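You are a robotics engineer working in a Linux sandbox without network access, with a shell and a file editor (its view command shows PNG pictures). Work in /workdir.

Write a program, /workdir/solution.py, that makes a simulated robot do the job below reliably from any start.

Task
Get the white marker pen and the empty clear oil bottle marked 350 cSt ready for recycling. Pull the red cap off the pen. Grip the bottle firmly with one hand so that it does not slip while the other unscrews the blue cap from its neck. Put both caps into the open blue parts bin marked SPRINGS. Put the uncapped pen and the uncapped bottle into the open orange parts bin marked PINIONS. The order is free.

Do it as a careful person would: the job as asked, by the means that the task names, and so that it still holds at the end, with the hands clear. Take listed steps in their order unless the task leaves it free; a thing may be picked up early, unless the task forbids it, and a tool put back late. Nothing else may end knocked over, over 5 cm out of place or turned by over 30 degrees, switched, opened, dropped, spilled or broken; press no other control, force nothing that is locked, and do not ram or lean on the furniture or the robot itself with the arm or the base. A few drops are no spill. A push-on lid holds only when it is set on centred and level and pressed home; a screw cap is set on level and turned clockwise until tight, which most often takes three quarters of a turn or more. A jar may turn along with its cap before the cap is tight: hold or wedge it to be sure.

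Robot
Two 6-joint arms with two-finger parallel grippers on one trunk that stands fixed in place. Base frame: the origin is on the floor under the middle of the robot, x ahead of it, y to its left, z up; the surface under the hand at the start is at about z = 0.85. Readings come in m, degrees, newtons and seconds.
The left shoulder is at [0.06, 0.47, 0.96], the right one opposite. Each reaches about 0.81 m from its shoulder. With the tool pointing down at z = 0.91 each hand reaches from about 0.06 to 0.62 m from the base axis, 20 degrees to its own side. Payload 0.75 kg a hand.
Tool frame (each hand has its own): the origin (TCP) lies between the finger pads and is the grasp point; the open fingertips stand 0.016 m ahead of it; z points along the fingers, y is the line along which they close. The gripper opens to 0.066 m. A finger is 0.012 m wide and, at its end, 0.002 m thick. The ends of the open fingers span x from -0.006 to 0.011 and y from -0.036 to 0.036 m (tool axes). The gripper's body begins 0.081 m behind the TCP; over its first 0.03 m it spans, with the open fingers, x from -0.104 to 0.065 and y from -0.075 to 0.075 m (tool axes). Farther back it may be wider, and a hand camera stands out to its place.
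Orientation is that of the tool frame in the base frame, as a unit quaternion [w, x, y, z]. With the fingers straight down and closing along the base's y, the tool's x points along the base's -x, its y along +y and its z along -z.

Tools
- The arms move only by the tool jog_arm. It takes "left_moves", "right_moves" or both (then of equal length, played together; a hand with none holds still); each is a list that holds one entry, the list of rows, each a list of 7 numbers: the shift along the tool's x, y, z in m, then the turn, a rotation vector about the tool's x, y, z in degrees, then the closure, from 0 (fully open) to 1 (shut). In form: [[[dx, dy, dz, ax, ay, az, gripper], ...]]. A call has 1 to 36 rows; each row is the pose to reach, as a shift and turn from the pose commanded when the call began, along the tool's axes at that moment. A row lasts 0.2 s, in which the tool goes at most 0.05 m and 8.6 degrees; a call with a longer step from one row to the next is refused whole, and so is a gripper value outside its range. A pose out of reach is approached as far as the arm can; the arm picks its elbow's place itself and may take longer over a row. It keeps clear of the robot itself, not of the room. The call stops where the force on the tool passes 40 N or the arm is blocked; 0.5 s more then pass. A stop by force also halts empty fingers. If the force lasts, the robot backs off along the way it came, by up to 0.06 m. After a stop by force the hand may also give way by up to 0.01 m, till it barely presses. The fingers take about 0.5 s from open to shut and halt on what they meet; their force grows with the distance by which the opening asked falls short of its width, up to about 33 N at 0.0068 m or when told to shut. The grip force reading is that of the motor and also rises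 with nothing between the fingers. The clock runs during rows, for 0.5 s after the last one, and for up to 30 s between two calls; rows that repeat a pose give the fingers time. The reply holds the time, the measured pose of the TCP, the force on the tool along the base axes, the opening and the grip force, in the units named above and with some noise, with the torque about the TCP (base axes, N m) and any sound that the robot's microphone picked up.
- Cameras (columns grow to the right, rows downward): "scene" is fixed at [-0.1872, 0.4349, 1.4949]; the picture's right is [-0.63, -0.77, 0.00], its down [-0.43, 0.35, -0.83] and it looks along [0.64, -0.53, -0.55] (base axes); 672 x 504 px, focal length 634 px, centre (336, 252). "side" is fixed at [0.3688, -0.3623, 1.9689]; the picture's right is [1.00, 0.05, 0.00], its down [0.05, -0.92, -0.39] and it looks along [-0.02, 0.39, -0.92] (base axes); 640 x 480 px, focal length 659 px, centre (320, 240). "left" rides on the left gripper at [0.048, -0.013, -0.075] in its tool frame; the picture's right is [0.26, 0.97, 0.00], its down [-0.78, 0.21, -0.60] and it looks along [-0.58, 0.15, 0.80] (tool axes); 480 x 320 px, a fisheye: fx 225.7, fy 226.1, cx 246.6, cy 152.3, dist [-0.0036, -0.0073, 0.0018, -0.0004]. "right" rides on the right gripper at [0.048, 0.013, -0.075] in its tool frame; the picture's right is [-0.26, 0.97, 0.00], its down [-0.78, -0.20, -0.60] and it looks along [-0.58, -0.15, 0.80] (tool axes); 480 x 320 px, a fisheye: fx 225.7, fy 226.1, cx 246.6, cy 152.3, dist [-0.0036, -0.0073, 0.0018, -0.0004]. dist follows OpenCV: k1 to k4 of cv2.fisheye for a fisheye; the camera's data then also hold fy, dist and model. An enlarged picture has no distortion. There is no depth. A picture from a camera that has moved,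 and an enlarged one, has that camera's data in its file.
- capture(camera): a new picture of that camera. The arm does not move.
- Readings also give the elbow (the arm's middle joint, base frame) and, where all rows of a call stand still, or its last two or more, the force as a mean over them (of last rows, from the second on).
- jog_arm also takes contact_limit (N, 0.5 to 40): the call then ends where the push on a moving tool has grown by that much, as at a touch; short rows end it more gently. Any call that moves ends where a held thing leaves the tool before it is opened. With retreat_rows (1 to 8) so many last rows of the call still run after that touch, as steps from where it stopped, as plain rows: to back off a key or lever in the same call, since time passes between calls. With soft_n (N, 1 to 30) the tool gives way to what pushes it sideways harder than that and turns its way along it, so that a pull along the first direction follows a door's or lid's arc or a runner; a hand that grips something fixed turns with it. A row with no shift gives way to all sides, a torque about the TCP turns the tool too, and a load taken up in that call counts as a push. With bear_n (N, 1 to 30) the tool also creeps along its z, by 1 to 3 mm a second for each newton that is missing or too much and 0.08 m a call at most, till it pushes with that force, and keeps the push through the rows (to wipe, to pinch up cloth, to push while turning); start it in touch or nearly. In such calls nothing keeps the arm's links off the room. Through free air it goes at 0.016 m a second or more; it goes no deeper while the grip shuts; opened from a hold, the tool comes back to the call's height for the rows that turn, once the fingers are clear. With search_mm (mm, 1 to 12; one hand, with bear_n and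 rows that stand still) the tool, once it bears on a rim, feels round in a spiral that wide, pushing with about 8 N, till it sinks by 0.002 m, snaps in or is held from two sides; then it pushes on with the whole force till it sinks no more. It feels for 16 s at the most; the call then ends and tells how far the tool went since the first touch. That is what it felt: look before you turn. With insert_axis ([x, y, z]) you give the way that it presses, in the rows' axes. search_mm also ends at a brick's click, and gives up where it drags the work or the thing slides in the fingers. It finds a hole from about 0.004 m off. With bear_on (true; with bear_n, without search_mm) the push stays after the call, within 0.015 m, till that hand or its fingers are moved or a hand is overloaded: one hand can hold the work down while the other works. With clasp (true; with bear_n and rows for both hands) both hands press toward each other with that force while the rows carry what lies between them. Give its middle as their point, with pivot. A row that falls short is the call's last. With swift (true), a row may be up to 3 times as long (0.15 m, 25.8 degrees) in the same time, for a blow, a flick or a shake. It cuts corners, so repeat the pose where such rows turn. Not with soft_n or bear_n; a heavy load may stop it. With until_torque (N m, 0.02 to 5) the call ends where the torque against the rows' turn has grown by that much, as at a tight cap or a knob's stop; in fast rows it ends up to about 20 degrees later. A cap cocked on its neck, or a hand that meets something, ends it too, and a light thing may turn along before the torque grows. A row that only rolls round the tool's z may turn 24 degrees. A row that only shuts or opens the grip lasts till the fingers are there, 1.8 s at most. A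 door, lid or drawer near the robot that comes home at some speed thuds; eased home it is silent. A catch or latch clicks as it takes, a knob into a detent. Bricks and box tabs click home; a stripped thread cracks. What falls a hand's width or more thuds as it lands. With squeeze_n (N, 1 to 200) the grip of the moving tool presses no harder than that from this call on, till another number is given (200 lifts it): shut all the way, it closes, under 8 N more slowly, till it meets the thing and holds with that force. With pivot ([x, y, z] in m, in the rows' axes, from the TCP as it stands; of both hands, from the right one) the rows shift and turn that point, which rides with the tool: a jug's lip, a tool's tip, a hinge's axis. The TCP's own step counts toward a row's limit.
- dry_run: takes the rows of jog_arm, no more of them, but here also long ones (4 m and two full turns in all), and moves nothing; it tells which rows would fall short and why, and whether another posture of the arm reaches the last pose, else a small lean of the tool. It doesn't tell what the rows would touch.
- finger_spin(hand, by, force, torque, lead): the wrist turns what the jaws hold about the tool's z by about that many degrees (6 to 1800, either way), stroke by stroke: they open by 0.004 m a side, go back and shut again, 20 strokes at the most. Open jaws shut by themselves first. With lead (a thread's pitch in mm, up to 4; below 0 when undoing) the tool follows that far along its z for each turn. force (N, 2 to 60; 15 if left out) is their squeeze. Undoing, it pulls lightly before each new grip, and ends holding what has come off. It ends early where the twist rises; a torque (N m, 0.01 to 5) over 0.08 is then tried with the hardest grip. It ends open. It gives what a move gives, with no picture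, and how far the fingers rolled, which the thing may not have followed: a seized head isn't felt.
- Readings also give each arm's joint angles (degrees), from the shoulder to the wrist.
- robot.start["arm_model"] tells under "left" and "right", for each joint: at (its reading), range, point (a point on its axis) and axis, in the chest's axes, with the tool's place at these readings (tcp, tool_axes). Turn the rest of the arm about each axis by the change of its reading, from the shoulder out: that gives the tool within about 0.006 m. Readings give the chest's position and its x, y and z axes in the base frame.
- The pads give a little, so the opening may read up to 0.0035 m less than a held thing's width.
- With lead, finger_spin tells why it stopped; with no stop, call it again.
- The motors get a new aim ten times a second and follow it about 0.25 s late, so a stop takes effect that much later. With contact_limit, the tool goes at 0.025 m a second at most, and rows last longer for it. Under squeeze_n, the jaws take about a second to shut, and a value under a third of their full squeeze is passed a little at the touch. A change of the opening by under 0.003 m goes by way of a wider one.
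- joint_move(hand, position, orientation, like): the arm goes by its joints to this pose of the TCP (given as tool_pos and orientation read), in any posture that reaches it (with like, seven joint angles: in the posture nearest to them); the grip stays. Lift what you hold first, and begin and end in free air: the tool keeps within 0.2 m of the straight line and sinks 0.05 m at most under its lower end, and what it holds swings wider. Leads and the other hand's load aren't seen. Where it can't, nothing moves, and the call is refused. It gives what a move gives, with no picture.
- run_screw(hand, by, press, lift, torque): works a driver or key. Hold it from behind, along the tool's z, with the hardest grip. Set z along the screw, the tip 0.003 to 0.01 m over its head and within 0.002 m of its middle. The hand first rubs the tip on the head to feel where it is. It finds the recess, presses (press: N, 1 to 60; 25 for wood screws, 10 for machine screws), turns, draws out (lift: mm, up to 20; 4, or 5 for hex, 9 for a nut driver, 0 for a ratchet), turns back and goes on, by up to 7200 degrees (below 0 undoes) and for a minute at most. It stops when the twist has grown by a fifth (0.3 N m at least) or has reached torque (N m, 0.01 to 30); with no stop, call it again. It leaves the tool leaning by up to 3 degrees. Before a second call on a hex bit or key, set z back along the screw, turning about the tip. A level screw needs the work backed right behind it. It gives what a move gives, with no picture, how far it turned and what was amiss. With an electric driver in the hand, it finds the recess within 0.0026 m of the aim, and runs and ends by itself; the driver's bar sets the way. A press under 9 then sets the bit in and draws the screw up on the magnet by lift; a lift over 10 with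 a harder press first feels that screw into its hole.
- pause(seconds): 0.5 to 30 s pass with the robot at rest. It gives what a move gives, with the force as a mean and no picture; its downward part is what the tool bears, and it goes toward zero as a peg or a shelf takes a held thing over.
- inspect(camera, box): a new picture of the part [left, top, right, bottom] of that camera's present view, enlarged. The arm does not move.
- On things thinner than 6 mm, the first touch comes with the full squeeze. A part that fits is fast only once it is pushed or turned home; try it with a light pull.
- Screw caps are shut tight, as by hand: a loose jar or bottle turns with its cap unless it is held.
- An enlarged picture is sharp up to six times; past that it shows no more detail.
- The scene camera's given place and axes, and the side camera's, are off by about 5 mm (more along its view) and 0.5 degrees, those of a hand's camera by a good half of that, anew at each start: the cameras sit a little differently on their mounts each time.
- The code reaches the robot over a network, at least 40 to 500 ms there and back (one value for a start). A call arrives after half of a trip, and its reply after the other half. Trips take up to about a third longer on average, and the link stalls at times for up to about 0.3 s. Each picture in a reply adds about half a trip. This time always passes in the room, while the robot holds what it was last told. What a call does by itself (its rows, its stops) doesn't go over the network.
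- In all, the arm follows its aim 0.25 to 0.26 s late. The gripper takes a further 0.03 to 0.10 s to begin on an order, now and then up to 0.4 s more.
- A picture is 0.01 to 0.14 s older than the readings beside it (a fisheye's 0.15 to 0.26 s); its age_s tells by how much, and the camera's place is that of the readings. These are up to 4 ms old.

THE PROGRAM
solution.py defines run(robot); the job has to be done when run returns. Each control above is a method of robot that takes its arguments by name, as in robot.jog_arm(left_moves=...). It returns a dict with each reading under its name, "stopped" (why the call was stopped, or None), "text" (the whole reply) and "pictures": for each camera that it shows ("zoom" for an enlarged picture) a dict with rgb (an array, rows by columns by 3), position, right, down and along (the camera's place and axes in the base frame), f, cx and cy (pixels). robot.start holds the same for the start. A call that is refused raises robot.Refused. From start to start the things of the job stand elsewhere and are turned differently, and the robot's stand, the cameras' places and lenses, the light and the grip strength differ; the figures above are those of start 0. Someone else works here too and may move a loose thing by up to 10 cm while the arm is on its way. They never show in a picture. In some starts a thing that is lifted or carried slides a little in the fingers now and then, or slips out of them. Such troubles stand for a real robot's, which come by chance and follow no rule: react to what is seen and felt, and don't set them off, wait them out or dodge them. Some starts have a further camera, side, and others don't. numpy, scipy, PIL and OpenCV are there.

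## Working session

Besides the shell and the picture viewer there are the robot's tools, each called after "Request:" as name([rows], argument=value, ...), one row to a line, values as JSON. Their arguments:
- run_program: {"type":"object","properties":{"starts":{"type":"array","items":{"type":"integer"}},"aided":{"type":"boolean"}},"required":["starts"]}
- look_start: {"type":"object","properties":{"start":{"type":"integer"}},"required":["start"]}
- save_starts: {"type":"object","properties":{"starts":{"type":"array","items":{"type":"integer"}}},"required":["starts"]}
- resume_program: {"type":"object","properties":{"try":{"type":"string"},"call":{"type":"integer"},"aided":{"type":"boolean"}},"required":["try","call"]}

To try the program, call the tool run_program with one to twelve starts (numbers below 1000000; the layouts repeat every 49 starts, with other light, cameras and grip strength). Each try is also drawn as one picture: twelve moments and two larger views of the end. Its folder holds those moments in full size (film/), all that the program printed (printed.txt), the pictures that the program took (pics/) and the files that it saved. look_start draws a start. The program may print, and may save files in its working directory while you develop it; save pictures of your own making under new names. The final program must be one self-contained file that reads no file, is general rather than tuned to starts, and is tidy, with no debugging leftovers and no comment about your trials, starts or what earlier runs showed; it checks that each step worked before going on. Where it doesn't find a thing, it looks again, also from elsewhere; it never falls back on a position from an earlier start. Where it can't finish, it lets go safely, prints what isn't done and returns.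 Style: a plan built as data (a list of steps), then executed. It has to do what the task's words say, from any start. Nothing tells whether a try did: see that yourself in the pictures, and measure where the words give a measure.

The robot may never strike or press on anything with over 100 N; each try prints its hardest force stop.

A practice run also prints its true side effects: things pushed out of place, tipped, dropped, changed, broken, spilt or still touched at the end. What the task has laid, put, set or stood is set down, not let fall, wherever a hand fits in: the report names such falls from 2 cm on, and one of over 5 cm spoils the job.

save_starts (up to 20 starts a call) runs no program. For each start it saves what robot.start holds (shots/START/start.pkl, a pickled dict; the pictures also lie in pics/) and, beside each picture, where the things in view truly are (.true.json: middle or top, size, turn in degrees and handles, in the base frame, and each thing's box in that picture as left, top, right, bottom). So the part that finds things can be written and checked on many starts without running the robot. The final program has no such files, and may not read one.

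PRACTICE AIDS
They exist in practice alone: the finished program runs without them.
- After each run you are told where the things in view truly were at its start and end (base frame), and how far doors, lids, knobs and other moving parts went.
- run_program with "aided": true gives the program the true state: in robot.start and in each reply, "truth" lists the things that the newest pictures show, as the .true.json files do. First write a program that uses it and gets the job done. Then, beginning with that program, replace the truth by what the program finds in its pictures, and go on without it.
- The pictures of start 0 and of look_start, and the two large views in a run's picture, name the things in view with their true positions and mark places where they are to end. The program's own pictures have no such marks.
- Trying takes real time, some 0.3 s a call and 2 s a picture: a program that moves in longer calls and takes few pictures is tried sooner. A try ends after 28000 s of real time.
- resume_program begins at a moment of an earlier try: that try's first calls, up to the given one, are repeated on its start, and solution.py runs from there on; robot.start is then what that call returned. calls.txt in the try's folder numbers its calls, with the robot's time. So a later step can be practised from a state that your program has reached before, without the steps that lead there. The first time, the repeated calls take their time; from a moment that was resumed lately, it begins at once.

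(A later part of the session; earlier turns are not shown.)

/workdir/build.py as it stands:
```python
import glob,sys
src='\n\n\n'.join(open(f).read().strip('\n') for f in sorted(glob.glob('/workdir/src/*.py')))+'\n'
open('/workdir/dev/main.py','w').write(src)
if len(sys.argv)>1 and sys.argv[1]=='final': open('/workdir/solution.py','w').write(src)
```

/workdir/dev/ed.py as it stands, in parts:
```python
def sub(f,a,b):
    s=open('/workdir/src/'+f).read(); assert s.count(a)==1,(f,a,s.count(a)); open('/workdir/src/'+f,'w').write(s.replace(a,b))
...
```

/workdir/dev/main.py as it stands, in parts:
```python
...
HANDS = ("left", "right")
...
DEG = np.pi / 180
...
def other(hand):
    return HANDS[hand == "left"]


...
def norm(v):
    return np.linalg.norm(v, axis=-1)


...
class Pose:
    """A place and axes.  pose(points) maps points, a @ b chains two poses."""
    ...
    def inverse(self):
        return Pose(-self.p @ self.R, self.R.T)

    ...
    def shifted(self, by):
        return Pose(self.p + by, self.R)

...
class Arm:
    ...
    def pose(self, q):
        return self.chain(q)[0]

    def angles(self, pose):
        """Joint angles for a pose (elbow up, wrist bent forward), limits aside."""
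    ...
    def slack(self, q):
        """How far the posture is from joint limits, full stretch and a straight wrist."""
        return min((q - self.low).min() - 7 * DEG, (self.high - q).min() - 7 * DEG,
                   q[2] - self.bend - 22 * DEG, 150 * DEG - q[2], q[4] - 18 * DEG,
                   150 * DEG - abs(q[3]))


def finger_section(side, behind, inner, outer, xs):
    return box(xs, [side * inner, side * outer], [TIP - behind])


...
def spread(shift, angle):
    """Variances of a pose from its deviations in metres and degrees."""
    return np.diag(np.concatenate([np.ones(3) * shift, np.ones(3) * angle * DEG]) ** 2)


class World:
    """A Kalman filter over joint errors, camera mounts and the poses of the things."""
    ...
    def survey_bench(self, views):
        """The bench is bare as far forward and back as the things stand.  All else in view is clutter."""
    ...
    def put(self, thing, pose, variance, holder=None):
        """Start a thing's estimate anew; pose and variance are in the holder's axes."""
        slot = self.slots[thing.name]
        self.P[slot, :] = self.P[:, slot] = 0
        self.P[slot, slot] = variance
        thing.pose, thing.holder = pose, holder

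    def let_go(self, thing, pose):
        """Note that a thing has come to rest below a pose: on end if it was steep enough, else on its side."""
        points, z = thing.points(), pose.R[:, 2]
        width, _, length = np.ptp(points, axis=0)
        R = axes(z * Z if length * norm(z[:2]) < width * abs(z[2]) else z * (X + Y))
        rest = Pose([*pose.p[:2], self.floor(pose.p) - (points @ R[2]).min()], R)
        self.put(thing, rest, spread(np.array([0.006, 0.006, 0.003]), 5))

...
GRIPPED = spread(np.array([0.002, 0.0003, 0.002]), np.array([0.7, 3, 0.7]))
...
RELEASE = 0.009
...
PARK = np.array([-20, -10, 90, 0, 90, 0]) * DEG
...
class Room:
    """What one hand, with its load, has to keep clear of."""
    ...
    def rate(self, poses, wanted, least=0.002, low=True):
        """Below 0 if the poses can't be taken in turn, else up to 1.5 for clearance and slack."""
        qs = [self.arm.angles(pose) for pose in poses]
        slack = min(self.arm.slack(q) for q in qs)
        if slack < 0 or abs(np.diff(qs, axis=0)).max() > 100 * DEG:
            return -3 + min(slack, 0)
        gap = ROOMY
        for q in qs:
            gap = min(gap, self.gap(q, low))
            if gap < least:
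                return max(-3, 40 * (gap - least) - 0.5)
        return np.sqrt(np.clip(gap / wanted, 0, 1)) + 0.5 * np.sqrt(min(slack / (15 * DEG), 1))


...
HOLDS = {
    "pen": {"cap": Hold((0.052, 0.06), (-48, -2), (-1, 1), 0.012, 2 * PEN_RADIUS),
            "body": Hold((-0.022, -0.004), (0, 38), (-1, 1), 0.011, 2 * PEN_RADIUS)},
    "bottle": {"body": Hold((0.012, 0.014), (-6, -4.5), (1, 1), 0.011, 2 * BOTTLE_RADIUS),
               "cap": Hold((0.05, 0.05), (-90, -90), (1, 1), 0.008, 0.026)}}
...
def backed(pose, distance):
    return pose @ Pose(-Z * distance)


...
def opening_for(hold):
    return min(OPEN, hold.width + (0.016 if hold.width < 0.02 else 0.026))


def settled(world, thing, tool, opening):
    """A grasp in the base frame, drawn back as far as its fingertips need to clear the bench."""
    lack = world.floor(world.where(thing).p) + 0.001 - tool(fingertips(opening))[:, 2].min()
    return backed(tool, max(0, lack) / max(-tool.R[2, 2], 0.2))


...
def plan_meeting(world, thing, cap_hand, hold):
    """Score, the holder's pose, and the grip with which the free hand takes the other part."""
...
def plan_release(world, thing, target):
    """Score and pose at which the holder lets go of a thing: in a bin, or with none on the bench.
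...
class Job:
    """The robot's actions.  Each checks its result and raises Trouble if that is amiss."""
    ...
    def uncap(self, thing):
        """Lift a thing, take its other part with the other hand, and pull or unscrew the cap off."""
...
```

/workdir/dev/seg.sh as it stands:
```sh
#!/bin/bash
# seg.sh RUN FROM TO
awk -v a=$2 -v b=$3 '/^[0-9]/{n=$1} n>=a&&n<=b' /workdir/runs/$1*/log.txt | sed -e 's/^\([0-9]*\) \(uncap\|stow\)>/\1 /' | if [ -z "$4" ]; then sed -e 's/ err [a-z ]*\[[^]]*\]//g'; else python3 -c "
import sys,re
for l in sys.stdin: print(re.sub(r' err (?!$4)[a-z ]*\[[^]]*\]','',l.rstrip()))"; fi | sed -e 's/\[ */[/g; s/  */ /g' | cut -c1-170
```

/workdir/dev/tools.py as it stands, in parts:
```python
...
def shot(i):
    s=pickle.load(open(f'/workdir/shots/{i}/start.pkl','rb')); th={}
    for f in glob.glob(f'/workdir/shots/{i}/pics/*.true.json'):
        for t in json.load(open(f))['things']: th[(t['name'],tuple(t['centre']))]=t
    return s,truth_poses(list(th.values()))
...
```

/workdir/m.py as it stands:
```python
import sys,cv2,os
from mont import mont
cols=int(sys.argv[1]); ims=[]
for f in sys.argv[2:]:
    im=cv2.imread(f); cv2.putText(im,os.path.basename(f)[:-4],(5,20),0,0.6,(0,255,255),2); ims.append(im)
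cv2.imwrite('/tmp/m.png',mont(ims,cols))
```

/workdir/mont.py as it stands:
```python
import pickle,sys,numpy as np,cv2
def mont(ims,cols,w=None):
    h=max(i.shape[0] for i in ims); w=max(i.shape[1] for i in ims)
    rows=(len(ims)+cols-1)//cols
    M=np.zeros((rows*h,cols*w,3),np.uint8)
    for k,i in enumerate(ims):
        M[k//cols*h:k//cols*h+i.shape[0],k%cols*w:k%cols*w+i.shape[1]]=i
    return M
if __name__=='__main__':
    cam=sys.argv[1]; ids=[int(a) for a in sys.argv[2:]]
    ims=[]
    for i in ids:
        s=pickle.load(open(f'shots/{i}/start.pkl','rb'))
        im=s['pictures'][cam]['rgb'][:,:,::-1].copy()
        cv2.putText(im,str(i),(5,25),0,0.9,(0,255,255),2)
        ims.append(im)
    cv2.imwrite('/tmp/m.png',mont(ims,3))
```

```bash
cd /workdir && dev/seg.sh 027_start888002 1 50
```

```text
1 locate>look scene 
 TRUE pen at [460 -109 858] 0.0 90
 TRUE bin at [348 -192 875] -119.0
 TRUE bin at [298 116 875] 135.0
 TRUE bottle at [431 272 905] -50.0 0
 seen orange bin,pen,blue bin,bottle
2 locate>look side 
 seen orange bin,pen,blue bin
 PLAN pick right pen 1.51 0s
 PLAN meeting pen right 2.95 4s
 PLAN pick left pen 1.97 1s
 PLAN meeting pen right 3.28 11s
 PLAN pick left pen -3.38 0s
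 PLAN pick right pen 2.48 1s
 PLAN meeting pen left 3.28 7s
3 fetch>take>make_way>park>travel R16 p[384 -590 1115] F[-9 6 -6] w66.0 t26
4 fetch>take>travel L15 p[457 -54 893] F[-18 20 0] w33.0 t30
5 fetch>take>confirm>look left 
 seen blue bin tool[8 6 -3]
6 fetch>take>confirm>look scene 
 seen orange bin,pen,blue bin
7 fetch>take>confirm>look side 
 seen orange bin,pen,blue bin,bottle
8 fetch>take>glide L3 p[452 -80 878] F[-22 25 0] w33.0 t34
9 fetch>take>confirm>look left 
 seen pen,blue bin
10 fetch>take>glide L3 p[454 -92 864] F[-24 27 0] w33.0 t36
11 fetch>take>glide L3 p[455 -97 857] F[-23 27 0] w33.0 t38
 off [2 1 1] 0.4deg
12 fetch>take>shut>jaws L3 p[455 -98 858] F[-21 26 1] w15.5 t39
13 fetch>glide L4 p[455 -98 879] F[-8 11 -8] w15.5 t41
 off [-1 0 -9] 0.6deg
14 fetch>check_load>look left 
 seen pen,blue bin
15 fetch>look scene 
 seen orange bin,pen,blue bin,bottle
16 fetch>look side 
 seen orange bin,pen,blue bin,bottle
 PLAN meeting pen right 3.32 3s
17 travel L12 p[456 -101 912] F[1 -1 5] w15.5 STOP stopped in row 4 (left hand): the force on the tool passed its limit at 40 N (the readings are from after the stop); th
## uncap pen: a move was stopped: stopped in row 4 (left hand): the force on the tool passed its limit at 40 N (the readings are from after the stop); the commanded pose 
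18 recover>jaws L3 p[455 -101 907] F[-8 10 1] w15.5 t49
19 recover>withdraw>glide L4 p[454 -91 904] F[-23 27 -3] w15.5 STOP stopped in row 4 (left hand): the force on the tool passed its limit at 40 N (the readings are from af
20 locate>look scene 
 seen orange bin,pen,blue bin,bottle
21 locate>look side 
 seen orange bin,pen,blue bin,bottle
 PLAN meeting pen right 3.33 3s
22 travel L12 p[454 -93 930] F[-3 4 2] w15.5 STOP stopped in row 4 (left hand): the force on the tool passed its limit at 40 N (the readings are from after the stop); the
## uncap pen: a move was stopped: stopped in row 4 (left hand): the force on the tool passed its limit at 40 N (the readings are from after the stop); the commanded pose 
23 recover>jaws L3 p[454 -93 930] F[-4 5 3] w15.5 t59
24 locate>look scene 
 seen orange bin,pen,blue bin
25 locate>look side 
 seen orange bin,pen,blue bin,bottle
 PLAN meeting pen right 3.33 3s
26 travel L13 p[453 -92 940] F[-23 26 -6] w15.5 STOP stopped in row 4 (left hand): the force on the tool passed its limit at 40 N (the readings are from after the stop); 
## uncap pen: a move was stopped: stopped in row 4 (left hand): the force on the tool passed its limit at 40 N (the readings are from after the stop); the commanded pose 
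27 recover>jaws L3 p[453 -92 939] F[-22 23 -5] w15.5 t66
28 locate>look scene 
 seen orange bin,pen,blue bin
29 locate>look side 
 seen orange bin,pen,blue bin,bottle
 PLAN meeting pen right 3.31 6s
30 travel L7 p[351 29 947] F[13 -15 -1] w15.5 t74
31 glide L3 p[350 31 946] F[-7 8 -4] w15.5 t75
32 check_load>look left 
 seen orange bin,pen tool[-2 1 -2]
33 take>travel R22 p[310 -263 1036] F[0 -1 6] w33.0 t81
34 take>travel R16 p[266 -51 984] F[-3 -11 0] w33.0 t86
35 take>confirm>look right 
 seen orange bin,pen,blue bin tool[-6 5 1]
36 take>confirm>look scene 
 seen orange bin,pen,blue bin,bottle
37 take>confirm>look side 
 seen orange bin,pen,blue bin,bottle
38 take>glide R4 p[296 -48 962] F[-4 -11 0] w33.0 t90
39 take>glide R3 p[301 -49 959] F[-4 -8 1] w33.0 t91
 off [-2 2 3] 0.6deg
40 take>confirm>look right 
 seen orange bin,pen,blue bin
41 take>glide R3 p[314 -44 944] F[-6 -11 2] w33.0 t94
42 take>glide R3 p[321 -41 938] F[-5 -11 2] w33.0 t95
43 take>shut>jaws R3 p[322 -40 937] F[-4 -10 2] w15.7 t97
44 pull>shove L4 p[370 63 943] F[14 -15 -2] w15.5 R4 p[305 -72 921] F[4 12 -1] w15.7 HEARD pop t99
45 check_load>look left 
 seen orange bin,pen
46 check_load>look right 
 seen red cap[2 0 0]
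47 locate>look scene 
 seen orange bin,blue bin,pen,red cap,bottle
48 locate>look side 
 seen red cap,orange bin,pen,blue bin
 PLAN release red cap blue bin 8.26 2s
49 release>travel R22 p[331 -157 986] F[-7 -10 -3] w15.7 t109
50 release>travel R13 p[349 -201 943] F[-11 -10 -4] w15.7 t113
```

```bash
cd /workdir/dev && export OMP_NUM_THREADS=1 && cat > t21.py <<'EOF'
from tools import *
import pickle,glob
s,T=shot(0); w=World(s); rows=[]
for f in sorted(glob.glob('/workdir/runs/02[347]_*/log.pkl')):
    log,lag=pickle.load(open(f,'rb'))
    for n,k,r,st in log:
        if n!='jog_arm' or 'shove' in st or 'unscrew' in st: continue
        for h in HANDS:
            if h+'_moves' in k:
                a,x,y,z=r[h+'_orientation']; q=w.arms[h].angles(Pose(r[h+'_tool_pos'],Rotation.from_quat([x,y,z,a]).as_matrix()))
                rows.append((*(q/DEG),(q[2]-w.arms[h].bend)/DEG,norm(np.array(r[h+'_ft_force'])),h=='left',len(rows),f.split('/')[3],'>'.join(st)))
A=np.array([r[:9] for r in rows],float); print(len(A),w.arms['left'].bend/DEG)
for lo in range(15,140,5):
    m=(A[:,6]>=lo)&(A[:,6]<lo+5)
    if m.any(): print(lo,m.sum(),np.percentile(A[m,7],[50,90,100]).round(0),sorted({rows[i][10][4:] for i in np.flatnonzero(m)}) if lo<50 else '')
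for i in np.argsort(-A[:,7])[:40]: print(A[i].round(0),rows[i][10:])
EOF
python3 t21.py
```

```text
1977 11.234915447365951
20 3 [13. 15. 16.] ['start888002']
25 9 [34. 36. 36.] ['start20', 'start888002']
30 3 [28. 32. 33.] ['start43', 'start888002', 'start999003']
35 19 [ 9. 30. 32.] ['start108918', 'start20', 'start217798', 'start32', 'start33', 'start48', 'start555004', 'start999003']
40 39 [10. 26. 30.] ['start108918', 'start14', 'start20', 'start217798', 'start272239', 'start32', 'start33', 'start34', 'start43', 'start48', 'start49039', 'start888002', 'start999003']
45 49 [ 9. 23. 26.] ['start108918', 'start14', 'start20', 'start217798', 'start272239', 'start29', 'start30', 'start31', 'start32', 'start326679', 'start34', 'start43', 'start435559', 'start48', 'start49039', 'start555004', 'start777001', 'start999003']
50 57 [ 9. 23. 26.] 
55 70 [ 9. 21. 24.] 
60 116 [10. 21. 23.] 
65 161 [11. 20. 23.] 
70 206 [14. 19. 23.] 
75 371 [14. 18. 22.] 
80 251 [13. 17. 24.] 
85 151 [10. 16. 20.] 
90 174 [ 9. 16. 20.] 
95 91 [ 9. 14. 17.] 
100 75 [ 9. 16. 18.] 
105 59 [ 9. 14. 15.] 
110 31 [11. 14. 16.] 
115 42 [11. 14. 17.] 
[ 49.  59.  40.  26.  53. 124.  28.  36.   1.] ('027_start888002', 'uncap>fetch>take>glide')
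[ 49.  60.  37.  26.  53. 124.  26.  36.   1.] ('027_start888002', 'uncap>fetch>take>glide')
[ 49.  55.  38.  25.  56. 125.  27.  35.   1.] ('027_start888002', 'recover>withdraw>glide')
[ 49.  52.  40.  25.  55. 125.  28.  35.   1.] ('027_start888002', 'uncap>travel')
[ 50.  61.  37.  25.  53. 124.  26.  34.   1.] ('027_start888002', 'uncap>fetch>take>shut>jaws')
[ 49.  54.  45.  26.  52. 123.  34.  33.   1.] ('027_start888002', 'uncap>fetch>take>glide')
[ 49.  52.  39.  25.  55. 125.  28.  32.   1.] ('027_start888002', 'recover>jaws')
[43. 42. 47.  1. 90. 13. 35. 32.  1.] ('023_start20', 'stow>release>travel')
[  43.   45.   49.   35.   95. -130.   38.   31.    1.] ('023_start48', 'stow>release>travel')
[53. 42. 51. -6. 95. 26. 40. 30.  1.] ('027_start999003', 'stow>release>glide')
[ 51.  42.  49.  10. 102.  81.  38.  30.   0.] ('027_start217798', 'stow>release>travel')
[42. 42. 52.  2. 85. 13. 40. 30.  1.] ('023_start20', 'stow>release>glide')
[47. 42. 48.  7. 97. 33. 36. 30.  0.] ('023_start20', 'stow>release>travel')
[ 64.  44.  49. -25.  96.  74.  37.  29.   1.] ('024_start32', 'stow>release>travel')
[ 53.  42.  46.  -6. 100.  26.  34.  28.   1.] ('027_start999003', 'stow>release>travel')
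[ 38.  45.  47.   2.  82. 128.  36.  28.   0.] ('024_start33', 'uncap>fetch>take>travel')
[ 35.  45.  53.  11.  76. 121.  42.  27.   0.] ('023_start20', 'uncap>fetch>glide')
[ 47.  49.  52.  27.  52. 120.  41.  27.   1.] ('027_start888002', 'uncap>fetch>take>travel')
[51. 39. 51. -1. 95.  9. 40. 26.  1.] ('027_start108918', 'stow>release>travel')
[  43.   49.   56.   35.   86. -137.   45.   26.    1.] ('023_start48', 'stow>release>jaws')
[64. 31. 66. -9. 90. -7. 55. 26.  1.] ('024_start35', 'stow>release>travel')
[ 61.  31.  60. -21.  76. -13.  49.  26.   1.] ('027_start435559', 'uncap>travel')
[ 55.  32.  63.  -9.  87. -19.  52.  25.   1.] ('024_start35', 'stow>release>travel')
[53. 34. 63.  0. 86. 55. 51. 25.  0.] ('023_start28', 'stow>release>travel')
[ 40.  40.  57.   1.  83. 128.  45.  25.   0.] ('027_start555004', 'uncap>fetch>take>travel')
[ 63.  39.  54.   6.  85. -31.  42.  25.   0.] ('027_start272239', 'stow>release>travel')
[ 50.  24.  68. -15.  79.  42.  57.  24.   0.] ('023_start20', 'stow>release>travel')
[45. 30. 64. 32. 89. 31. 53. 24.  0.] ('027_start777001', 'stow>release>travel')
[45. 41. 52. 19. 99.  0. 41. 24.  0.] ('023_start43', 'stow>release>travel')
[ 33.  41.  60.   2.  78. 123.  48.  24.   0.] ('023_start14', 'uncap>fetch>take>glide')
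[ 52.  36.  62. -11. 105.  40.  51.  24.   0.] ('023_start29', 'stow>release>travel')
[  58.   28.   70.   -1.   78. -125.   59.   24.    1.] ('023_start48', 'stow>release>travel')
[45. 47. 55. 19. 92. -2. 43. 24.  0.] ('023_start43', 'stow>release>glide')
[27. 26. 95. 33. 48. 99. 84. 24.  0.] ('024_start32', 'uncap>fetch>take>glide')
[ 41.  40.  61.   1.  79. 129.  49.  24.   0.] ('027_start555004', 'uncap>fetch>glide')
[  57.   28.   71.    0.   67. -131.   60.   23.    0.] ('023_start28', 'stow>release>travel')
[53. 42. 51. -6. 95. 26. 40. 23.  1.] ('027_start999003', 'stow>release>glide')
[ 64.  32.  68. -45. 101.  40.  57.  23.   1.] ('027_start49039', 'uncap>fetch>take>travel')
[ 48.  33.  61.   4.  88. -26.  50.  23.   1.] ('023_start14', 'stow>release>travel')
[ 15.  26.  69.  37. 109. -11.  58.  23.   1.] ('027_start326679', 'uncap>fetch>take>travel')
```

```bash
cd /workdir/dev && ls; grep -l plan_meeting *.py; cat tools.py | head -50; ./seg.sh 027_start49039 56 90 pen
```

```text
__pycache__
binshape.py
brief.sh
col.py
ed.py
errfit.py
errfit2.py
exp.py
fric.py
full.py
handshape.py
harness.py
kin.py
lag.py
lag2.py
main.py
q.sh
queue
seg.sh
slides.py
slides2.py
summ.py
t1.py
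t10.py
t11.py
t12.py
t13.py
t14.py
t15.py
t16.py
t17.py
t18.py
t19.py
t2.py
t20.py
t21.py
t22.py
t23.py
t24.py
t3.py
t4.py
t5.py
t6.py
t7.py
t8.py
t9.py
tips.py
tools.py
vis.py
harness.py
main.py
t6.py
import sys,pickle,json,glob,time
sys.path.insert(0,'/workdir/dev'); sys.path.insert(0,'/workdir')
from main import *
from mont import mont
np.set_printoptions(precision=1,suppress=True,linewidth=170)
def shot(i):
    s=pickle.load(open(f'/workdir/shots/{i}/start.pkl','rb')); th={}
    for f in glob.glob(f'/workdir/shots/{i}/pics/*.true.json'):
        for t in json.load(open(f))['things']: th[(t['name'],tuple(t['centre']))]=t
    return s,truth_poses(list(th.values()))
def truth_poses(T):
    o={}; bins=sorted([t for t in T if t['name']=='parts bin'],key=lambda t:t['centre'][1]); g={t['name']:t for t in T}
    for n,t in zip(('blue bin','orange bin'),bins): o[n]=Pose(t['centre'],turn(Z*t['yaw']*DEG))
    if 'marker pen' in g and 'marker cap' in g:
        a=np.array(g['marker cap']['centre'])-g['marker pen']['centre']; a[2]=0
        o['pen']=Pose(np.array(g['marker pen']['centre'])+Z*.0005,axes(a))
    if 'damper oil bottle' in g: o['bottle']=Pose(g['damper oil bottle']['centre'])
    return o
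def overlay(w,v,k=2,things=None):
    im=cv2.resize(v.rgb[:,:,::-1].clip(0,255).astype(np.uint8),None,fx=k,fy=k,interpolation=cv2.INTER_CUBIC)
    B=[b for t in (things or w.known()) for b in w.borders(v,t,w.where(t),w.screens(v,t))]
    if v.camera in HANDS: B+=list(w.finger_borders(v))
    for c,p,n,s in B:
        for a in v.project(p): cv2.circle(im,tuple(((a+.5)*k-.5).round().astype(int)),1 if k>1.4 else 0,(0,255,0),-1)
    return im
56 release>travel L22 p[378 200 981] F[12 -12 2] w15.3 t88
57 release>travel L6 p[353 235 946] F[13 -5 -2] w15.3 t90
58 release>check>confirm>look left
 seen bottle tool[-4 4 -5] err pen[-7 -2 12]
59 release>check>confirm>look scene
 seen orange bin,red cap,pen[9 0 2],blue bin,bottle err pen[1 2 5]
60 release>check>confirm>look side
 seen orange bin,red cap,pen,blue bin,bottle err pen[1 2 5]
61 release>glide L3 p[353 228 938] F[0 -1 5] w15.3 t93
62 release>check>confirm>look left
 seen bottle err pen[2 2 6]
63 release>check>confirm>look scene
 seen orange bin,red cap,pen,blue bin,bottle err pen[2 1 4]
64 release>glide L3 p[353 228 907] F[2 1 5] w15.3 t95
65 release>check>confirm>look left
 seen bottle err pen[1 1 4]
66 release>check>confirm>look scene
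 seen orange bin,red cap,pen,blue bin,bottle err pen[2 1 4]
## stow pen: the pen has slid in the fingers
67 recover>jaws L3 p[353 228 906] F[1 0 6] w15.3 t97
68 recover>withdraw>glide L4 p[350 228 966] F[0 -1 -9] w15.3 t98
69 locate>look scene
 seen orange bin,red cap,pen,blue bin,bottle err pen[2 2 3]
70 locate>look side
 seen orange bin,red cap,pen,blue bin,bottle err pen[2 2 3]
 PLAN release pen orange bin 8.35 1s
71 release>travel L9 p[336 242 965] F[-12 5 -3] w15.3 t102
72 release>check>confirm>look left
 seen orange bin,pen err pen[5 0 3]
73 release>check>confirm>look scene
 seen orange bin,red cap,pen,blue bin,bottle err pen[5 0 3]
74 release>check>confirm>look side
 seen orange bin,red cap,pen,blue bin,bottle err pen[4 1 2]
75 release>glide L3 p[337 240 941] F[3 0 4] w15.3 t105
76 release>check>confirm>look left
 seen orange bin,pen err pen[4 1 2]
77 release>glide L3 p[336 239 909] F[2 0 4] w15.3 t106
78 release>check>confirm>look left
 seen pen err pen[3 3 3]
79 release>check>confirm>look scene
 seen orange bin,red cap,pen[-1 0 3],blue bin,bottle err pen[2 1 1]
80 release>glide L3 p[337 240 898] F[1 1 5] w15.3 t108
81 release>jaws L3 p[336 240 896] F[0 0 3] w24.4 t110
82 release>glide L4 p[338 239 927] F[-1 0 -9] w24.4 t111
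 TRUE pen at [328 252 863] -30.0 90
 off [2 -1 -2] 0.4deg
83 release>glide L4 p[335 241 973] F[0 -1 -7] w24.4 t112
84 look left
 seen orange bin,pen[1 2 0] err pen[4 2 -1]
85 locate>look scene
 seen orange bin,red cap,pen[-1 0 3],blue bin,bottle err pen[3 2 2]
86 locate>look side
 seen blue bin,orange bin,bottle,red cap
 PLAN pick left bottle 2.48 3s
 PLAN meeting bottle right 2.77 5s
87 fetch>take>travel L22 p[381 136 1000] F[10 -21 -1] w62.4 t124
88 fetch>take>travel L11 p[416 90 1024] F[5 -16 -4] w62.4 t127
89 fetch>take>confirm>look left
 seen
90 fetch>take>confirm>look scene
 seen orange bin,red cap,pen,blue bin,bottle err pen[3 2 2]
```

```bash
cd /workdir && ls runs/027_start49039/ov | sed -n 15,45p | tr '\n' ' '; python3 m.py 2 runs/027_start49039/ov/0{58,65,72,78}_left.jpg; dev/seg.sh 027_start49039 40 56 pen
```

```text
022_right.jpg 025_left.jpg 026_scene.jpg 027_side.jpg 029_left.jpg 030_right.jpg 035_left.jpg 036_right.jpg 037_scene.jpg 038_side.jpg 041_right.jpg 042_scene.jpg 043_side.jpg 045_right.jpg 047_right.jpg 052_right.jpg 053_scene.jpg 054_side.jpg 058_left.jpg 059_scene.jpg 060_side.jpg 062_left.jpg 063_scene.jpg 065_left.jpg 066_scene.jpg 069_scene.jpg 070_side.jpg 072_left.jpg 073_scene.jpg 074_side.jpg 076_left.jpg 40 release>travel R10 p[311 -229 938] F[-9 -8 -3] w15.6 t68
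41 release>check>confirm>look right
 seen blue bin,red cap err pen[0 -2 2]
42 release>check>confirm>look scene
 seen orange bin,red cap,pen,blue bin,bottle err pen[1 0 4]
43 release>check>confirm>look side
 seen blue bin,orange bin,red cap,pen err pen[1 0 4]
44 release>glide R3 p[312 -227 915] F[0 2 6] w15.6 t70
45 release>check>confirm>look right
 seen blue bin,red cap err pen[2 0 4]
46 release>glide R3 p[311 -228 882] F[1 1 7] w15.6 t72
47 release>check>confirm>look right
 seen blue bin,red cap err pen[1 -1 4]
48 release>glide R3 p[315 -226 871] F[-6 -7 4] w15.6 t73
 off [2 2 2] 0.5deg
49 release>jaws R3 p[315 -225 871] F[-4 -5 4] w24.7 t75
 TRUE bin at [317 -224 875] -85.0
50 release>glide R4 p[314 -227 903] F[0 1 -9] w24.7 t76
 TRUE red cap at [315 -221 863] 9.0 90
 off [2 0 5] 1.0deg
51 release>glide R4 p[314 -228 946] F[2 1 -9] w24.7 t78
 off [1 -1 2] 0.9deg
52 look right
 seen blue bin[-5 -1 0],red cap[-1 -2 1] err pen[2 -1 5]
53 locate>look scene
 seen orange bin,red cap,pen,blue bin,bottle err pen[1 -1 5]
54 locate>look side
 seen blue bin,orange bin,red cap,pen err pen[1 0 5]
 PLAN release pen orange bin 8.17 1s
55 release>make_way>park>travel R13 p[377 -588 1110] F[-10 4 -9] w24.7 t83
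56 release>travel L22 p[378 200 981] F[12 -12 2] w15.3 t88
```

View /tmp/m.png

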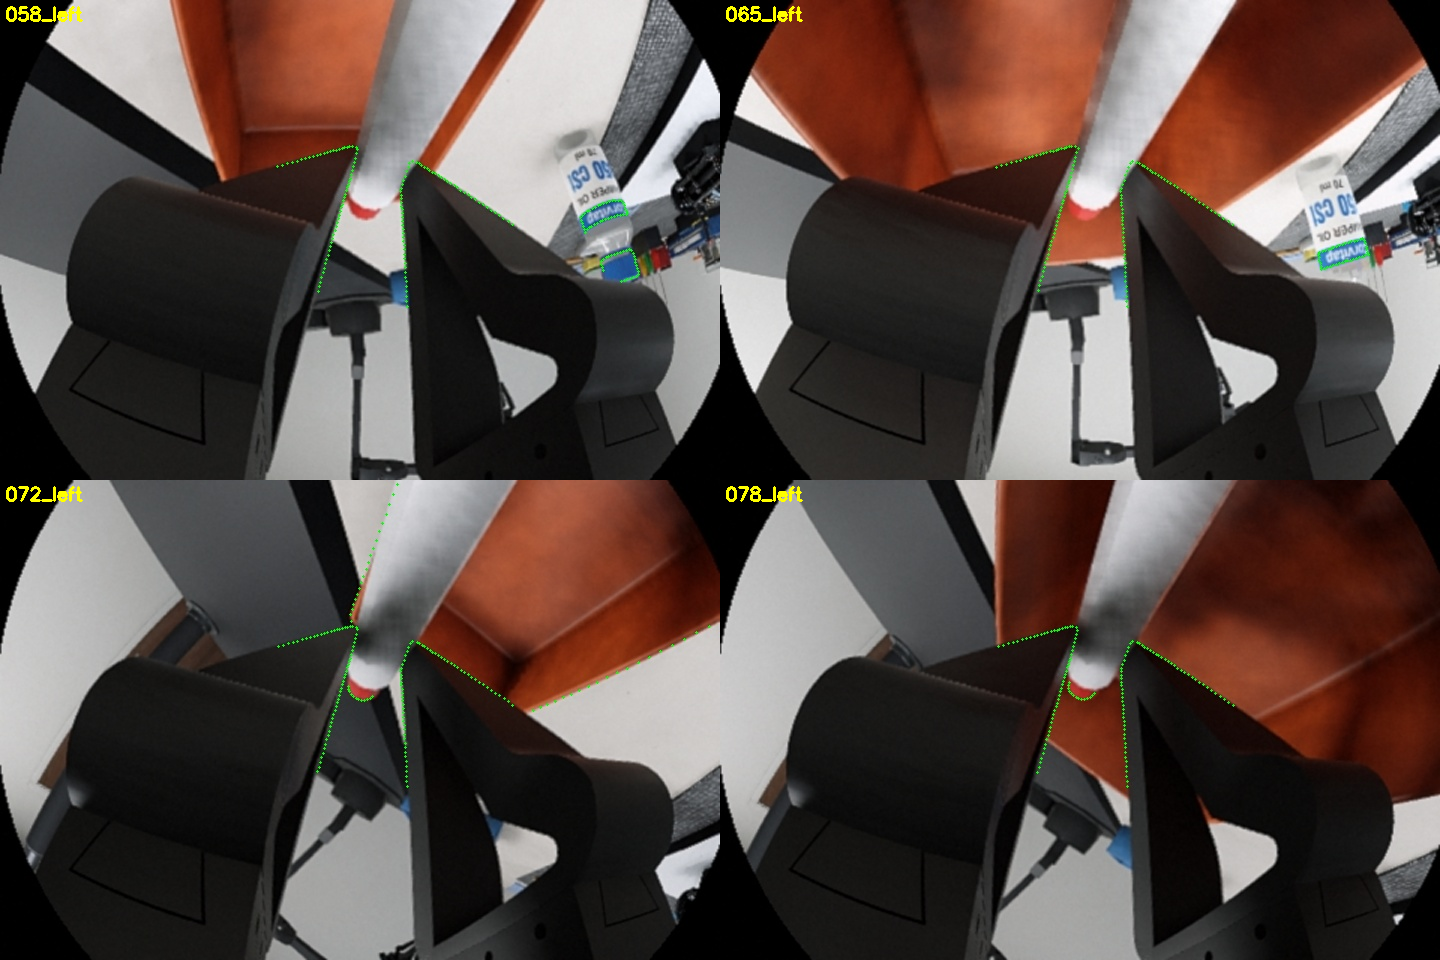

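```bash
cd /workdir/dev && export OMP_NUM_THREADS=1 && cat slides2.py; python3 slides2.py 027_start49039; ./seg.sh 027_start49039 12 39 pen
```

```text
from harness import *
import glob
for f in sorted(glob.glob(f'/workdir/runs/{sys.argv[1]}*/events.pkl')):
    start,ev=pickle.load(open(f,'rb')); last={}; o=''; prev=0
    for e in ev:
        if e[0]!='see': continue
        for n,(p,h,c,l) in e[4]['things'].items():
            if not h: last.pop(n,None); continue
            p=Pose(*p)
            if n in last and last[n][1]==h:
                d=norm(p.p-last[n][0].p); a=np.arccos(np.clip(p.R[:,2]@last[n][0].R[:,2],-1,1))/DEG
                if d>.003 or a>4: o+=f' {prev}:{n} {d*1000:.0f}mm {a:.0f}deg;'
            last[n]=p,h
        prev=e[1]
    print(f.split('/')[3],o)
027_start49039  59:pen 9mm 5deg; 132:bottle 4mm 3deg; 133:blue cap 4mm 0deg;
12 fetch>take>glide R3 p[458 -116 867] F[8 8 14] w32.2 t31
13 fetch>take>glide R3 p[458 -116 867] F[-12 -10 8] w32.5 t32
 off [0 2 3] 0.2deg
14 fetch>take>shut>jaws R3 p[460 -117 866] F[1 1 10] w15.6 t34
15 fetch>glide R4 p[460 -118 886] F[0 0 -8] w15.6 t35
16 fetch>glide R3 p[462 -116 895] F[0 0 -8] w15.6 t36
 off [2 1 -2] 0.2deg
17 fetch>check_load>look right
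 seen pen err pen[0 -2 0]
18 fetch>look scene
 seen blue bin,orange bin,bottle,pen err pen[1 -3 -1]
19 fetch>look side
 seen blue bin,orange bin,bottle err pen[1 -3 -1]
 PLAN meeting pen right 3.28 4s
20 travel R5 p[394 -114 960] F[12 14 1] w15.6 t42
21 glide R3 p[394 -113 954] F[2 2 6] w15.6 t43
 off [-1 0 -3] 0.2deg
22 check_load>look right
 seen pen err pen[2 -2 0]
23 take>travel L22 p[342 13 1030] F[-4 12 1] w33.0 t48
24 take>travel L6 p[342 -14 963] F[-4 12 2] w33.0 t50
25 take>confirm>look left
 seen err pen[5 -1 -1]
26 take>confirm>look scene
 seen blue bin,orange bin,bottle,pen err pen[1 -2 -1]
27 take>confirm>look side
 seen blue bin,orange bin,bottle err pen[1 -2 0]
28 take>glide L3 p[373 -23 947] F[-5 11 4] w33.0 t53
 off [-1 -2 0] 0.6deg
29 take>confirm>look left
 seen err pen[1 -2 -1]
30 take>confirm>look right
 seen blue bin,pen err pen[-2 -4 -1]
31 take>glide L3 p[387 -34 944] F[-6 12 3] w33.0 t54
32 take>glide L3 p[399 -38 942] F[-6 12 4] w33.0 t56
33 take>shut>jaws L3 p[400 -39 943] F[-4 9 4] w15.6 t57
34 pull>shove L4 p[398 -1 926] F[6 -14 -8] w15.6 R4 p[394 -150 933] F[13 12 1] w15.6 HEARD pop t58
35 check_load>look left
 seen err pen[1 -3 7]
36 check_load>look right
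 seen blue bin,red cap[1 0 -2] err pen[1 -3 7]
37 locate>look scene
 seen orange bin,red cap,pen,blue bin,bottle err pen[1 -3 6]
38 locate>look side
 seen orange bin,red cap,pen,blue bin,bottle err pen[1 -1 3]
 PLAN release red cap blue bin 8.45 2s
39 release>make_way>travel L13 p[486 83 1047] F[-8 11 0] w15.3 t65
```

```bash
cd /workdir/dev && cat t6.py; for f in t22.py t23.py t24.py; do echo == $f; head -5 $f; done
```

```text
from tools import *
def setup(i):
    s,T=shot(i); w=World(s)
    for n,p in T.items(): w.put(w.things[n],p,spread(.0005,.3))
    w.survey_bench()
    for h in HANDS: w.q[h]=PARK.copy()
    return w
def take(w,h,t,tool,width):
    pose=w.where(t); w.q[h]=w.arms[h].angles(tool); w.opening[h]=width; t.pose=tool.inverse()@pose; t.holder=h
def route(w,h,tool,op=None):
    t0=time.time(); q=w.arms[h].angles(tool); r=plan_route(Room(w,h,op),w.q[h],q); w.q[h]=q
    return f"[{len(r) if r else 'X'},{time.time()-t0:.0f}s]"
def desc(g): return f"(al {1000*(g.p+g.R[:,2]*0)[2]:.0f} sl {np.arcsin(g.R[2,2])/DEG:.0f} {'+' if g.R[2,0]<0 else '-'})"
if __name__=='__main__':
  for i in map(int,sys.argv[1:]):
    w=setup(i)
    for name,first,part in (('pen','right','cap'),('bottle','left','body')):
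        t=w.things[name]; t0=time.time(); hold=HOLDS[name][part]; o=f'{i} {name}'
        sc,g=plan_pick(w,first,t,hold); o+=f' pick {sc:.2f}{desc(g)} {time.time()-t0:.0f}s'
        if sc<0: print(o); continue
        tool=settled(w,t,t.pose@g,opening_for(hold)); o+=route(w,first,backed(tool,STANDOFF),opening_for(hold))
        take(w,first,t,tool,hold.width); w.q[first]=w.arms[first].angles(tool.shifted(Z*.03))
        h2=HOLDS[name]['body' if part=='cap' else 'cap']; t0=time.time()
        sc,r=plan_meeting(w,t,h2,'right'); o+=f' meet {sc:.2f} {time.time()-t0:.0f}s'
        if sc<0: print(o); continue
        o+=route(w,first,r[0]); P=w.where(t); sec=other(first); o+=f' {(P.p*100).round()} {desc(r[1])}'+route(w,sec,backed(P@r[1],STANDOFF),opening_for(h2))
        w.q[sec]=w.arms[sec].angles(P@r[1]); w.opening[sec]=h2.width
        o+=' apart %.0f'%(1000*hand_body('left',round(1000*w.opening['left'])).gap(w.tool('left'),hand_body('right',round(1000*w.opening['right'])),w.tool('right')))
        cap=t.cap; t.cap=None; cap.pose=w.tool('right').inverse()@P@Pose(Z*t.seat); cap.holder='right'; t.pose=w.tool('left').inverse()@P; t.holder='left'
        for th,b in ((cap,'blue bin'),(t,'orange bin')):
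            B=w.things[b]; t0=time.time()
            pref=(lambda p:25*min(abs(p.p[0]),.03)-abs(p.R[0,2])) if th.name=='pen' else (lambda p:0)
            sc,inner=plan_release(w,th,B.pose,[(-.035,.035),(-.05,.05)] if th is cap else [(-.034,.034),(-.012,.012)],pref,th.name=='blue cap')
            o+=f' | {th.name} {sc:.2f} {time.time()-t0:.0f}s'; h=th.holder
            if sc>0:
                tool=B.pose@inner@th.pose.inverse(); o+=f' {(inner.p*1000+[0,0,25]).round()} gap {1000*Room(w,h,w.opening[h]+.008,True).gap(w.arms[h].angles(tool),True):.0f}'
                th.pose=B.pose@inner
            else: th.pose=None
            th.holder=None; w.q[h]=PARK.copy()
        print(o,flush=True)
== t22.py
from tools import *
for i in range(0,49,3):
    s,T=shot(i); o=f'{i}'
    for c,p in s['pictures'].items():
        v=View(c,p); q=T['pen'](Z*.053)
== t23.py
from harness import *
for run,call in (('021_start13',120),('021_start18',200),('021_start19',163),('020_start112',120)):
    w,v=offline(run,call)
    for t in w.known():
        if t.holder: t.holder=None; t.pose=Pose([.3,.5,.86])
== t24.py
from harness import *
sys.path.insert(0,'/workdir'); from mont import mont
ims=[]
for spec in sys.argv[1:]:
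    run,call=spec.split(':'); w,v=offline(run,int(call)); b=w.things['blue bin']
```

```bash
cd /workdir/dev && export OMP_NUM_THREADS=1 && cat > t25.py <<'EOF'
"""offline chain of plans for each layout; reports scores and least fold of the elbow"""
from tools import *
import main
def setup(i):
    s,T=shot(i); w=World(s)
    for n,p in T.items(): w.put(w.things[n],p,spread(.0005,.3)); w.things[n].lost=False
    w.survey_bench([])
    for h in HANDS: w.q[h]=PARK.copy()
    return w
def fold(w,h,*tools): return round(min(w.arms[h].angles(t)[2]-w.arms[h].bend for t in tools)/DEG)
class Stop(Exception): pass
for i in map(int,sys.argv[1:]):
    w=setup(i); o=f'{i:2d}'
    job=Job.__new__(Job); job.world=w
    for name in ('pen','bottle'):
        t=w.things[name]; holds=HOLDS[name]; got={}
        def take(hand,thing,hold,inner): got.update(hand=hand,hold=hold,inner=inner); raise Stop
        job.take=take; job.locate=lambda *a:None; job.pilot=None
        try: job.uncap(t)
        except Stop: pass
        except Trouble as e: o+=f' | {name} FAIL {e}'; continue
        h,hold=got['hand'],got['hold']; tool=settled(w,t,t.pose@got['inner'],opening_for(hold)); bycap=hold is holds['cap']
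        gap=Room(w,h,opening_for(hold),alone=True,but=t).gap(w.arms[h].angles(tool),True)
        o+=f" | {name} {h[0]}{'cap' if bycap else 'bod'} f{fold(w,h,tool,backed(tool,.06))} g{gap*1000:.0f}"
        t.pose,t.holder=tool.inverse()@t.pose,h; w.opening[h]=hold.width
        ch=h if bycap else other(h); h2=holds['body' if bycap else 'cap']
        sc,r=plan_meeting(w,t,ch,h2)
        if sc<0: o+=' MEET FAIL'; continue
        P=r[0]@t.pose; w.q[h]=w.arms[h].angles(r[0]); w.q[other(h)]=w.arms[other(h)].angles(P@r[1]); w.opening[other(h)]=h2.width
        o+=f' m{sc:.1f} f{min(fold(w,k,w.tool(k)) for k in HANDS)}'
        cap=t.cap; t.cap=None; w.put(cap,w.tool(ch).inverse()@P@Pose(Z*t.seat),GRIPPED,ch); w.put(t,w.tool(other(ch)).inverse()@P,GRIPPED,other(ch)); cap.lost=False
        for th,b in ((cap,'blue bin'),(t,'orange bin')):
            B=w.things[b]; sc,inner=plan_release(w,th,B); k=th.holder
            if sc>0:
                tool=B.pose@inner@th.pose.inverse(); o+=f' r{sc:.1f} f{fold(w,k,tool,tool.shifted(Z*.07))}'; w.let_go(th,B.pose@inner); th.stowed=True
            else: o+=' RELEASE FAIL'; th.pose=None; th.holder=None
            w.q[k]=PARK.copy(); w.opening[k]=.03
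    print(o,flush=True)
EOF
cp main.py /tmp/main_before.py; mkdir -p /tmp/before && cp main.py tools.py t25.py /tmp/before/ && sed -i "s#sys.path.insert(0,'/workdir/dev')#sys.path.insert(0,'/tmp/before')#" /tmp/before/tools.py
cat > /tmp/e2.py <<'EOF'
import sys; sys.path.insert(0,'/workdir/dev')
from ed import *
sub('a_geometry.py','''        """How far the posture is from joint limits, full stretch and a straight wrist."""
        return min((q - self.low).min() - 7 * DEG, (self.high - q).min() - 7 * DEG,
                   q[2] - self.bend - 22 * DEG, 150 * DEG - q[2], q[4] - 18 * DEG,
                   150 * DEG - abs(q[3]))
''','''        """How far the posture is from joint limits, full stretch and a straight wrist."""
        return min((q - self.low).min() - 7 * DEG, (self.high - q).min() - 7 * DEG,
                   q[2] - self.bend - 26 * DEG, 150 * DEG - q[2], q[4] - 18 * DEG,
                   150 * DEG - abs(q[3]))

    def ease(self, q):
        """From 1 down to 0 as the arm stretches, and its friction reads as an ever greater force."""
        return np.clip((q[2] - self.bend - 24 * DEG) / (22 * DEG), 0, 1)
''')
sub('e_plan.py','''        return np.sqrt(np.clip(gap / wanted, 0, 1)) + 0.5 * np.sqrt(min(slack / (15 * DEG), 1))
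''','''        rating = np.sqrt(np.clip(gap / wanted, 0, 1)) + 0.5 * np.sqrt(min(slack / (15 * DEG), 1))
        return rating * min(map(self.arm.ease, qs))
''')
EOF
python3 /tmp/e2.py; python3 ../build.py
(cd /tmp/before && timeout 570 python3 t25.py $(seq 0 48) > /tmp/p_before.txt 2>&1 &) ; timeout 570 python3 t25.py $(seq 0 48) > /tmp/p_after.txt 2>&1; paste -d'\n' /tmp/p_before.txt /tmp/p_after.txt
```

```text
 0 | pen rcap f58 g21 m3.3 f67 r8.3 f83 r8.3 f78 | bottle lbod f112 g12 m2.7 f72 r8.3 f70 r7.9 f47
 0 | pen rcap f48 g30 m3.3 f67 r8.4 f82 r8.3 f81 | bottle lbod f112 g12 m2.7 f72 r8.4 f75 r7.8 f57
 1 | pen rcap f72 g19 m3.3 f79 r8.2 f38 r8.1 f66 | bottle lbod f116 g12 m2.7 f84 r8.2 f64 r7.9 f104
 1 | pen rcap f72 g19 m3.3 f79 r8.3 f55 r8.1 f66 | bottle lbod f116 g12 m2.7 f84 r8.3 f45 r7.9 f104
 2 | pen rcap f78 g4 m3.3 f81 r8.2 f79 r8.2 f80 | bottle lbod f56 g9 m2.8 f69 r8.1 f77 r7.9 f87
 2 | pen rcap f79 g3 m3.3 f67 r8.2 f91 r8.2 f71 | bottle lbod f56 g9 m2.8 f68 r8.3 f73 r7.9 f87
 3 | pen rcap f64 g26 m3.3 f72 r8.4 f91 r8.0 f83 | bottle lbod f91 g11 m2.8 f67 r8.2 f82 r7.9 f88
 3 | pen rcap f73 g20 m3.3 f77 r8.3 f70 r8.1 f73 | bottle lbod f90 g12 m2.8 f65 r8.3 f75 r7.9 f98
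 4 | pen rcap f65 g10 m3.3 f73 r8.3 f65 r8.0 f113 | bottle lbod f115 g12 m2.7 f70 r8.0 f44 r7.9 f95
 4 | pen rcap f76 g10 m3.3 f76 r8.2 f47 r8.4 f105 | bottle lbod f111 g12 m2.7 f68 r8.4 f56 r7.9 f88
 5 | pen rcap f44 g28 m3.3 f66 r8.4 f86 r8.2 f44 | bottle lbod f117 g12 m2.7 f68 r8.3 f80 r7.9 f54
 5 | pen rcap f56 g20 m3.3 f69 r8.3 f74 r8.2 f46 | bottle lbod f117 g12 m2.7 f74 r8.3 f81 r7.9 f64
 6 | pen rcap f27 g2 m3.2 f64 r8.4 f59 r8.1 f59 | bottle lbod f114 g12 m2.8 f64 r8.3 f53 r7.9 f49
 6 | pen rcap f27 g2 m3.1 f65 r8.4 f67 r8.1 f60 | bottle lbod f114 g12 m2.7 f69 r8.0 f59 r7.8 f54
 7 | pen rcap f73 g18 m3.3 f68 r8.2 f71 r8.2 f103 | bottle lbod f97 g12 m2.8 f66 r8.3 f76 r7.9 f86
 7 | pen rcap f63 g17 m3.3 f78 r8.3 f71 r8.2 f105 | bottle lbod f99 g12 m2.8 f67 r8.2 f67 r7.9 f96
 8 | pen rcap f73 g20 m3.3 f66 r8.3 f48 r7.9 f119 | bottle lbod f106 g12 m2.8 f76 r8.3 f60 r7.9 f102
 8 | pen rcap f80 g18 m3.3 f67 r8.2 f71 r8.3 f85 | bottle lbod f107 g12 m2.8 f67 r8.4 f48 r7.9 f101
 9 | pen rcap f70 g21 m3.3 f71 r8.2 f40 r8.1 f117 | bottle lbod f95 g12 m2.7 f71 r7.9 f34 r7.9 f103
 9 | pen rcap f67 g27 m3.3 f70 r8.1 f47 r8.3 f80 | bottle lbod f95 g12 m2.7 f75 r7.7 f44 r7.9 f97
10 | pen rcap f64 g27 m3.3 f76 r8.4 f100 r8.0 f64 | bottle lbod f102 g12 m2.8 f79 r8.0 f95 r7.9 f90
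10 | pen rcap f70 g20 m3.3 f71 r8.4 f95 r8.3 f67 | bottle lbod f105 g12 m2.8 f73 r8.4 f87 r7.9 f89
11 | pen rcap f79 g28 m3.3 f65 r8.3 f92 r8.0 f101 | bottle lbod f115 g12 m2.8 f72 r8.2 f62 r7.9 f70
11 | pen rcap f78 g26 m3.3 f72 r8.3 f59 r8.1 f60 | bottle lbod f115 g12 m2.7 f65 r8.0 f83 r7.9 f64
12 | pen rcap f68 g8 m3.3 f65 r8.3 f81 r8.2 f69 | bottle lbod f105 g12 m2.8 f64 r8.2 f80 r7.9 f57
12 | pen rcap f68 g8 m3.3 f69 r8.3 f65 r8.3 f61 | bottle lbod f104 g12 m2.8 f77 r8.3 f86 r7.9 f53
13 | pen rcap f77 g20 m3.2 f72 r8.4 f82 r8.2 f46 | bottle lbod f117 g12 m2.8 f67 r8.1 f94 r7.9 f59
13 | pen rcap f63 g34 m3.3 f69 r8.4 f88 r8.1 f49 | bottle lbod f116 g12 m2.8 f75 r8.3 f93 r7.9 f46
14 | pen rcap f39 g4 m3.2 f66 r8.4 f68 r8.0 f92 | bottle lbod f90 g12 m2.7 f68 r8.3 f76 r7.9 f49
14 | pen rcap f46 g4 m3.3 f68 r8.4 f59 r8.1 f86 | bottle lbod f91 g12 m2.8 f71 r8.0 f78 r7.4 f48
15 | pen rcap f85 g20 m3.3 f69 r8.3 f89 r8.3 f61 | bottle lbod f109 g12 m2.8 f73 r8.2 f89 r7.9 f36
15 | pen rcap f82 g20 m3.3 f72 r8.4 f79 r8.0 f49 | bottle lbod f109 g12 m2.8 f82 r8.2 f87 r7.8 f45
16 | pen lbod f34 g19 m3.3 f68 r8.2 f60 r8.5 f99 | bottle lbod f47 g7 m2.8 f66 r8.1 f81 r7.9 f79
16 | pen lbod f33 g3 m3.3 f69 r8.2 f63 r8.5 f73 | bottle lbod f47 g7 m2.8 f71 r8.2 f76 r7.8 f94
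17 | pen rcap f64 g21 m3.3 f69 r8.2 f56 r8.3 f56 | bottle lbod f113 g12 m2.7 f66 r8.4 f65 r7.8 f62
17 | pen rcap f65 g21 m3.3 f74 r8.3 f79 r8.4 f51 | bottle lbod f113 g12 m2.7 f67 r8.4 f69 r7.9 f55
18 | pen rcap f71 g16 m3.3 f67 r8.3 f79 r8.2 f62 | bottle lbod f115 g12 m2.8 f67 r8.2 f80 r7.9 f63
18 | pen rcap f60 g21 m3.2 f64 r8.3 f65 r8.2 f93 | bottle lbod f115 g12 m2.8 f76 r8.1 f91 r7.9 f64
19 | pen rcap f65 g6 m3.3 f75 r8.4 f76 r8.2 f89 | bottle lbod f116 g12 m2.8 f83 r8.3 f84 r7.9 f58
19 | pen rcap f65 g6 m3.2 f71 r8.4 f74 r8.2 f86 | bottle lbod f117 g12 m2.8 f80 r8.2 f71 r7.8 f52
20 | pen rcap f37 g2 m3.2 f70 r8.4 f35 r8.1 f77 | bottle lbod f111 g12 m2.7 f68 r8.3 f39 r7.9 f41
20 | pen rcap f39 g2 m3.3 f65 r8.3 f47 r8.3 f72 | bottle lbod f110 g12 m2.8 f67 r8.3 f55 r7.8 f52
21 | pen rcap f85 g28 m3.3 f67 r8.3 f81 r8.3 f60 | bottle lbod f91 g12 m2.8 f67 r8.4 f75 r7.9 f85
21 | pen rcap f85 g27 m3.3 f77 r8.3 f71 r8.2 f63 | bottle lbod f94 g12 m2.8 f64 r8.3 f85 r7.9 f90
22 | pen rcap f49 g8 m3.3 f64 r8.4 f52 r8.1 f95 | bottle lbod f113 g12 m2.7 f80 r8.2 f58 r7.9 f101
22 | pen rcap f68 g10 m3.3 f73 r8.3 f64 r8.3 f103 | bottle lbod f112 g12 m2.7 f69 r8.2 f55 r7.9 f106
23 | pen rcap f63 g22 m3.3 f73 r8.3 f49 r8.1 f91 | bottle lbod f87 g11 m2.8 f66 r8.2 f36 r7.9 f106
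23 | pen rcap f64 g21 m3.3 f71 r8.3 f52 r8.4 f102 | bottle lbod f89 g11 m2.8 f64 r8.3 f46 r7.9 f103
24 | pen lbod f27 g25 m3.3 f66 r8.3 f79 r8.2 f77 | bottle lbod f90 g12 m2.8 f72 r8.0 f94 r7.9 f79
24 | pen rcap f55 g2 m3.3 f66 r8.4 f85 r8.2 f71 | bottle lbod f115 g12 m2.8 f64 r8.4 f84 r7.9 f84
25 | pen rcap f58 g21 m3.3 f64 r8.4 f62 r8.1 f88 | bottle lbod f67 g11 m2.8 f68 r8.3 f73 r7.8 f85
25 | pen rcap f58 g20 m3.2 f66 r8.3 f73 r8.1 f64 | bottle lbod f71 g12 m2.8 f64 r8.1 f55 r7.9 f77
```

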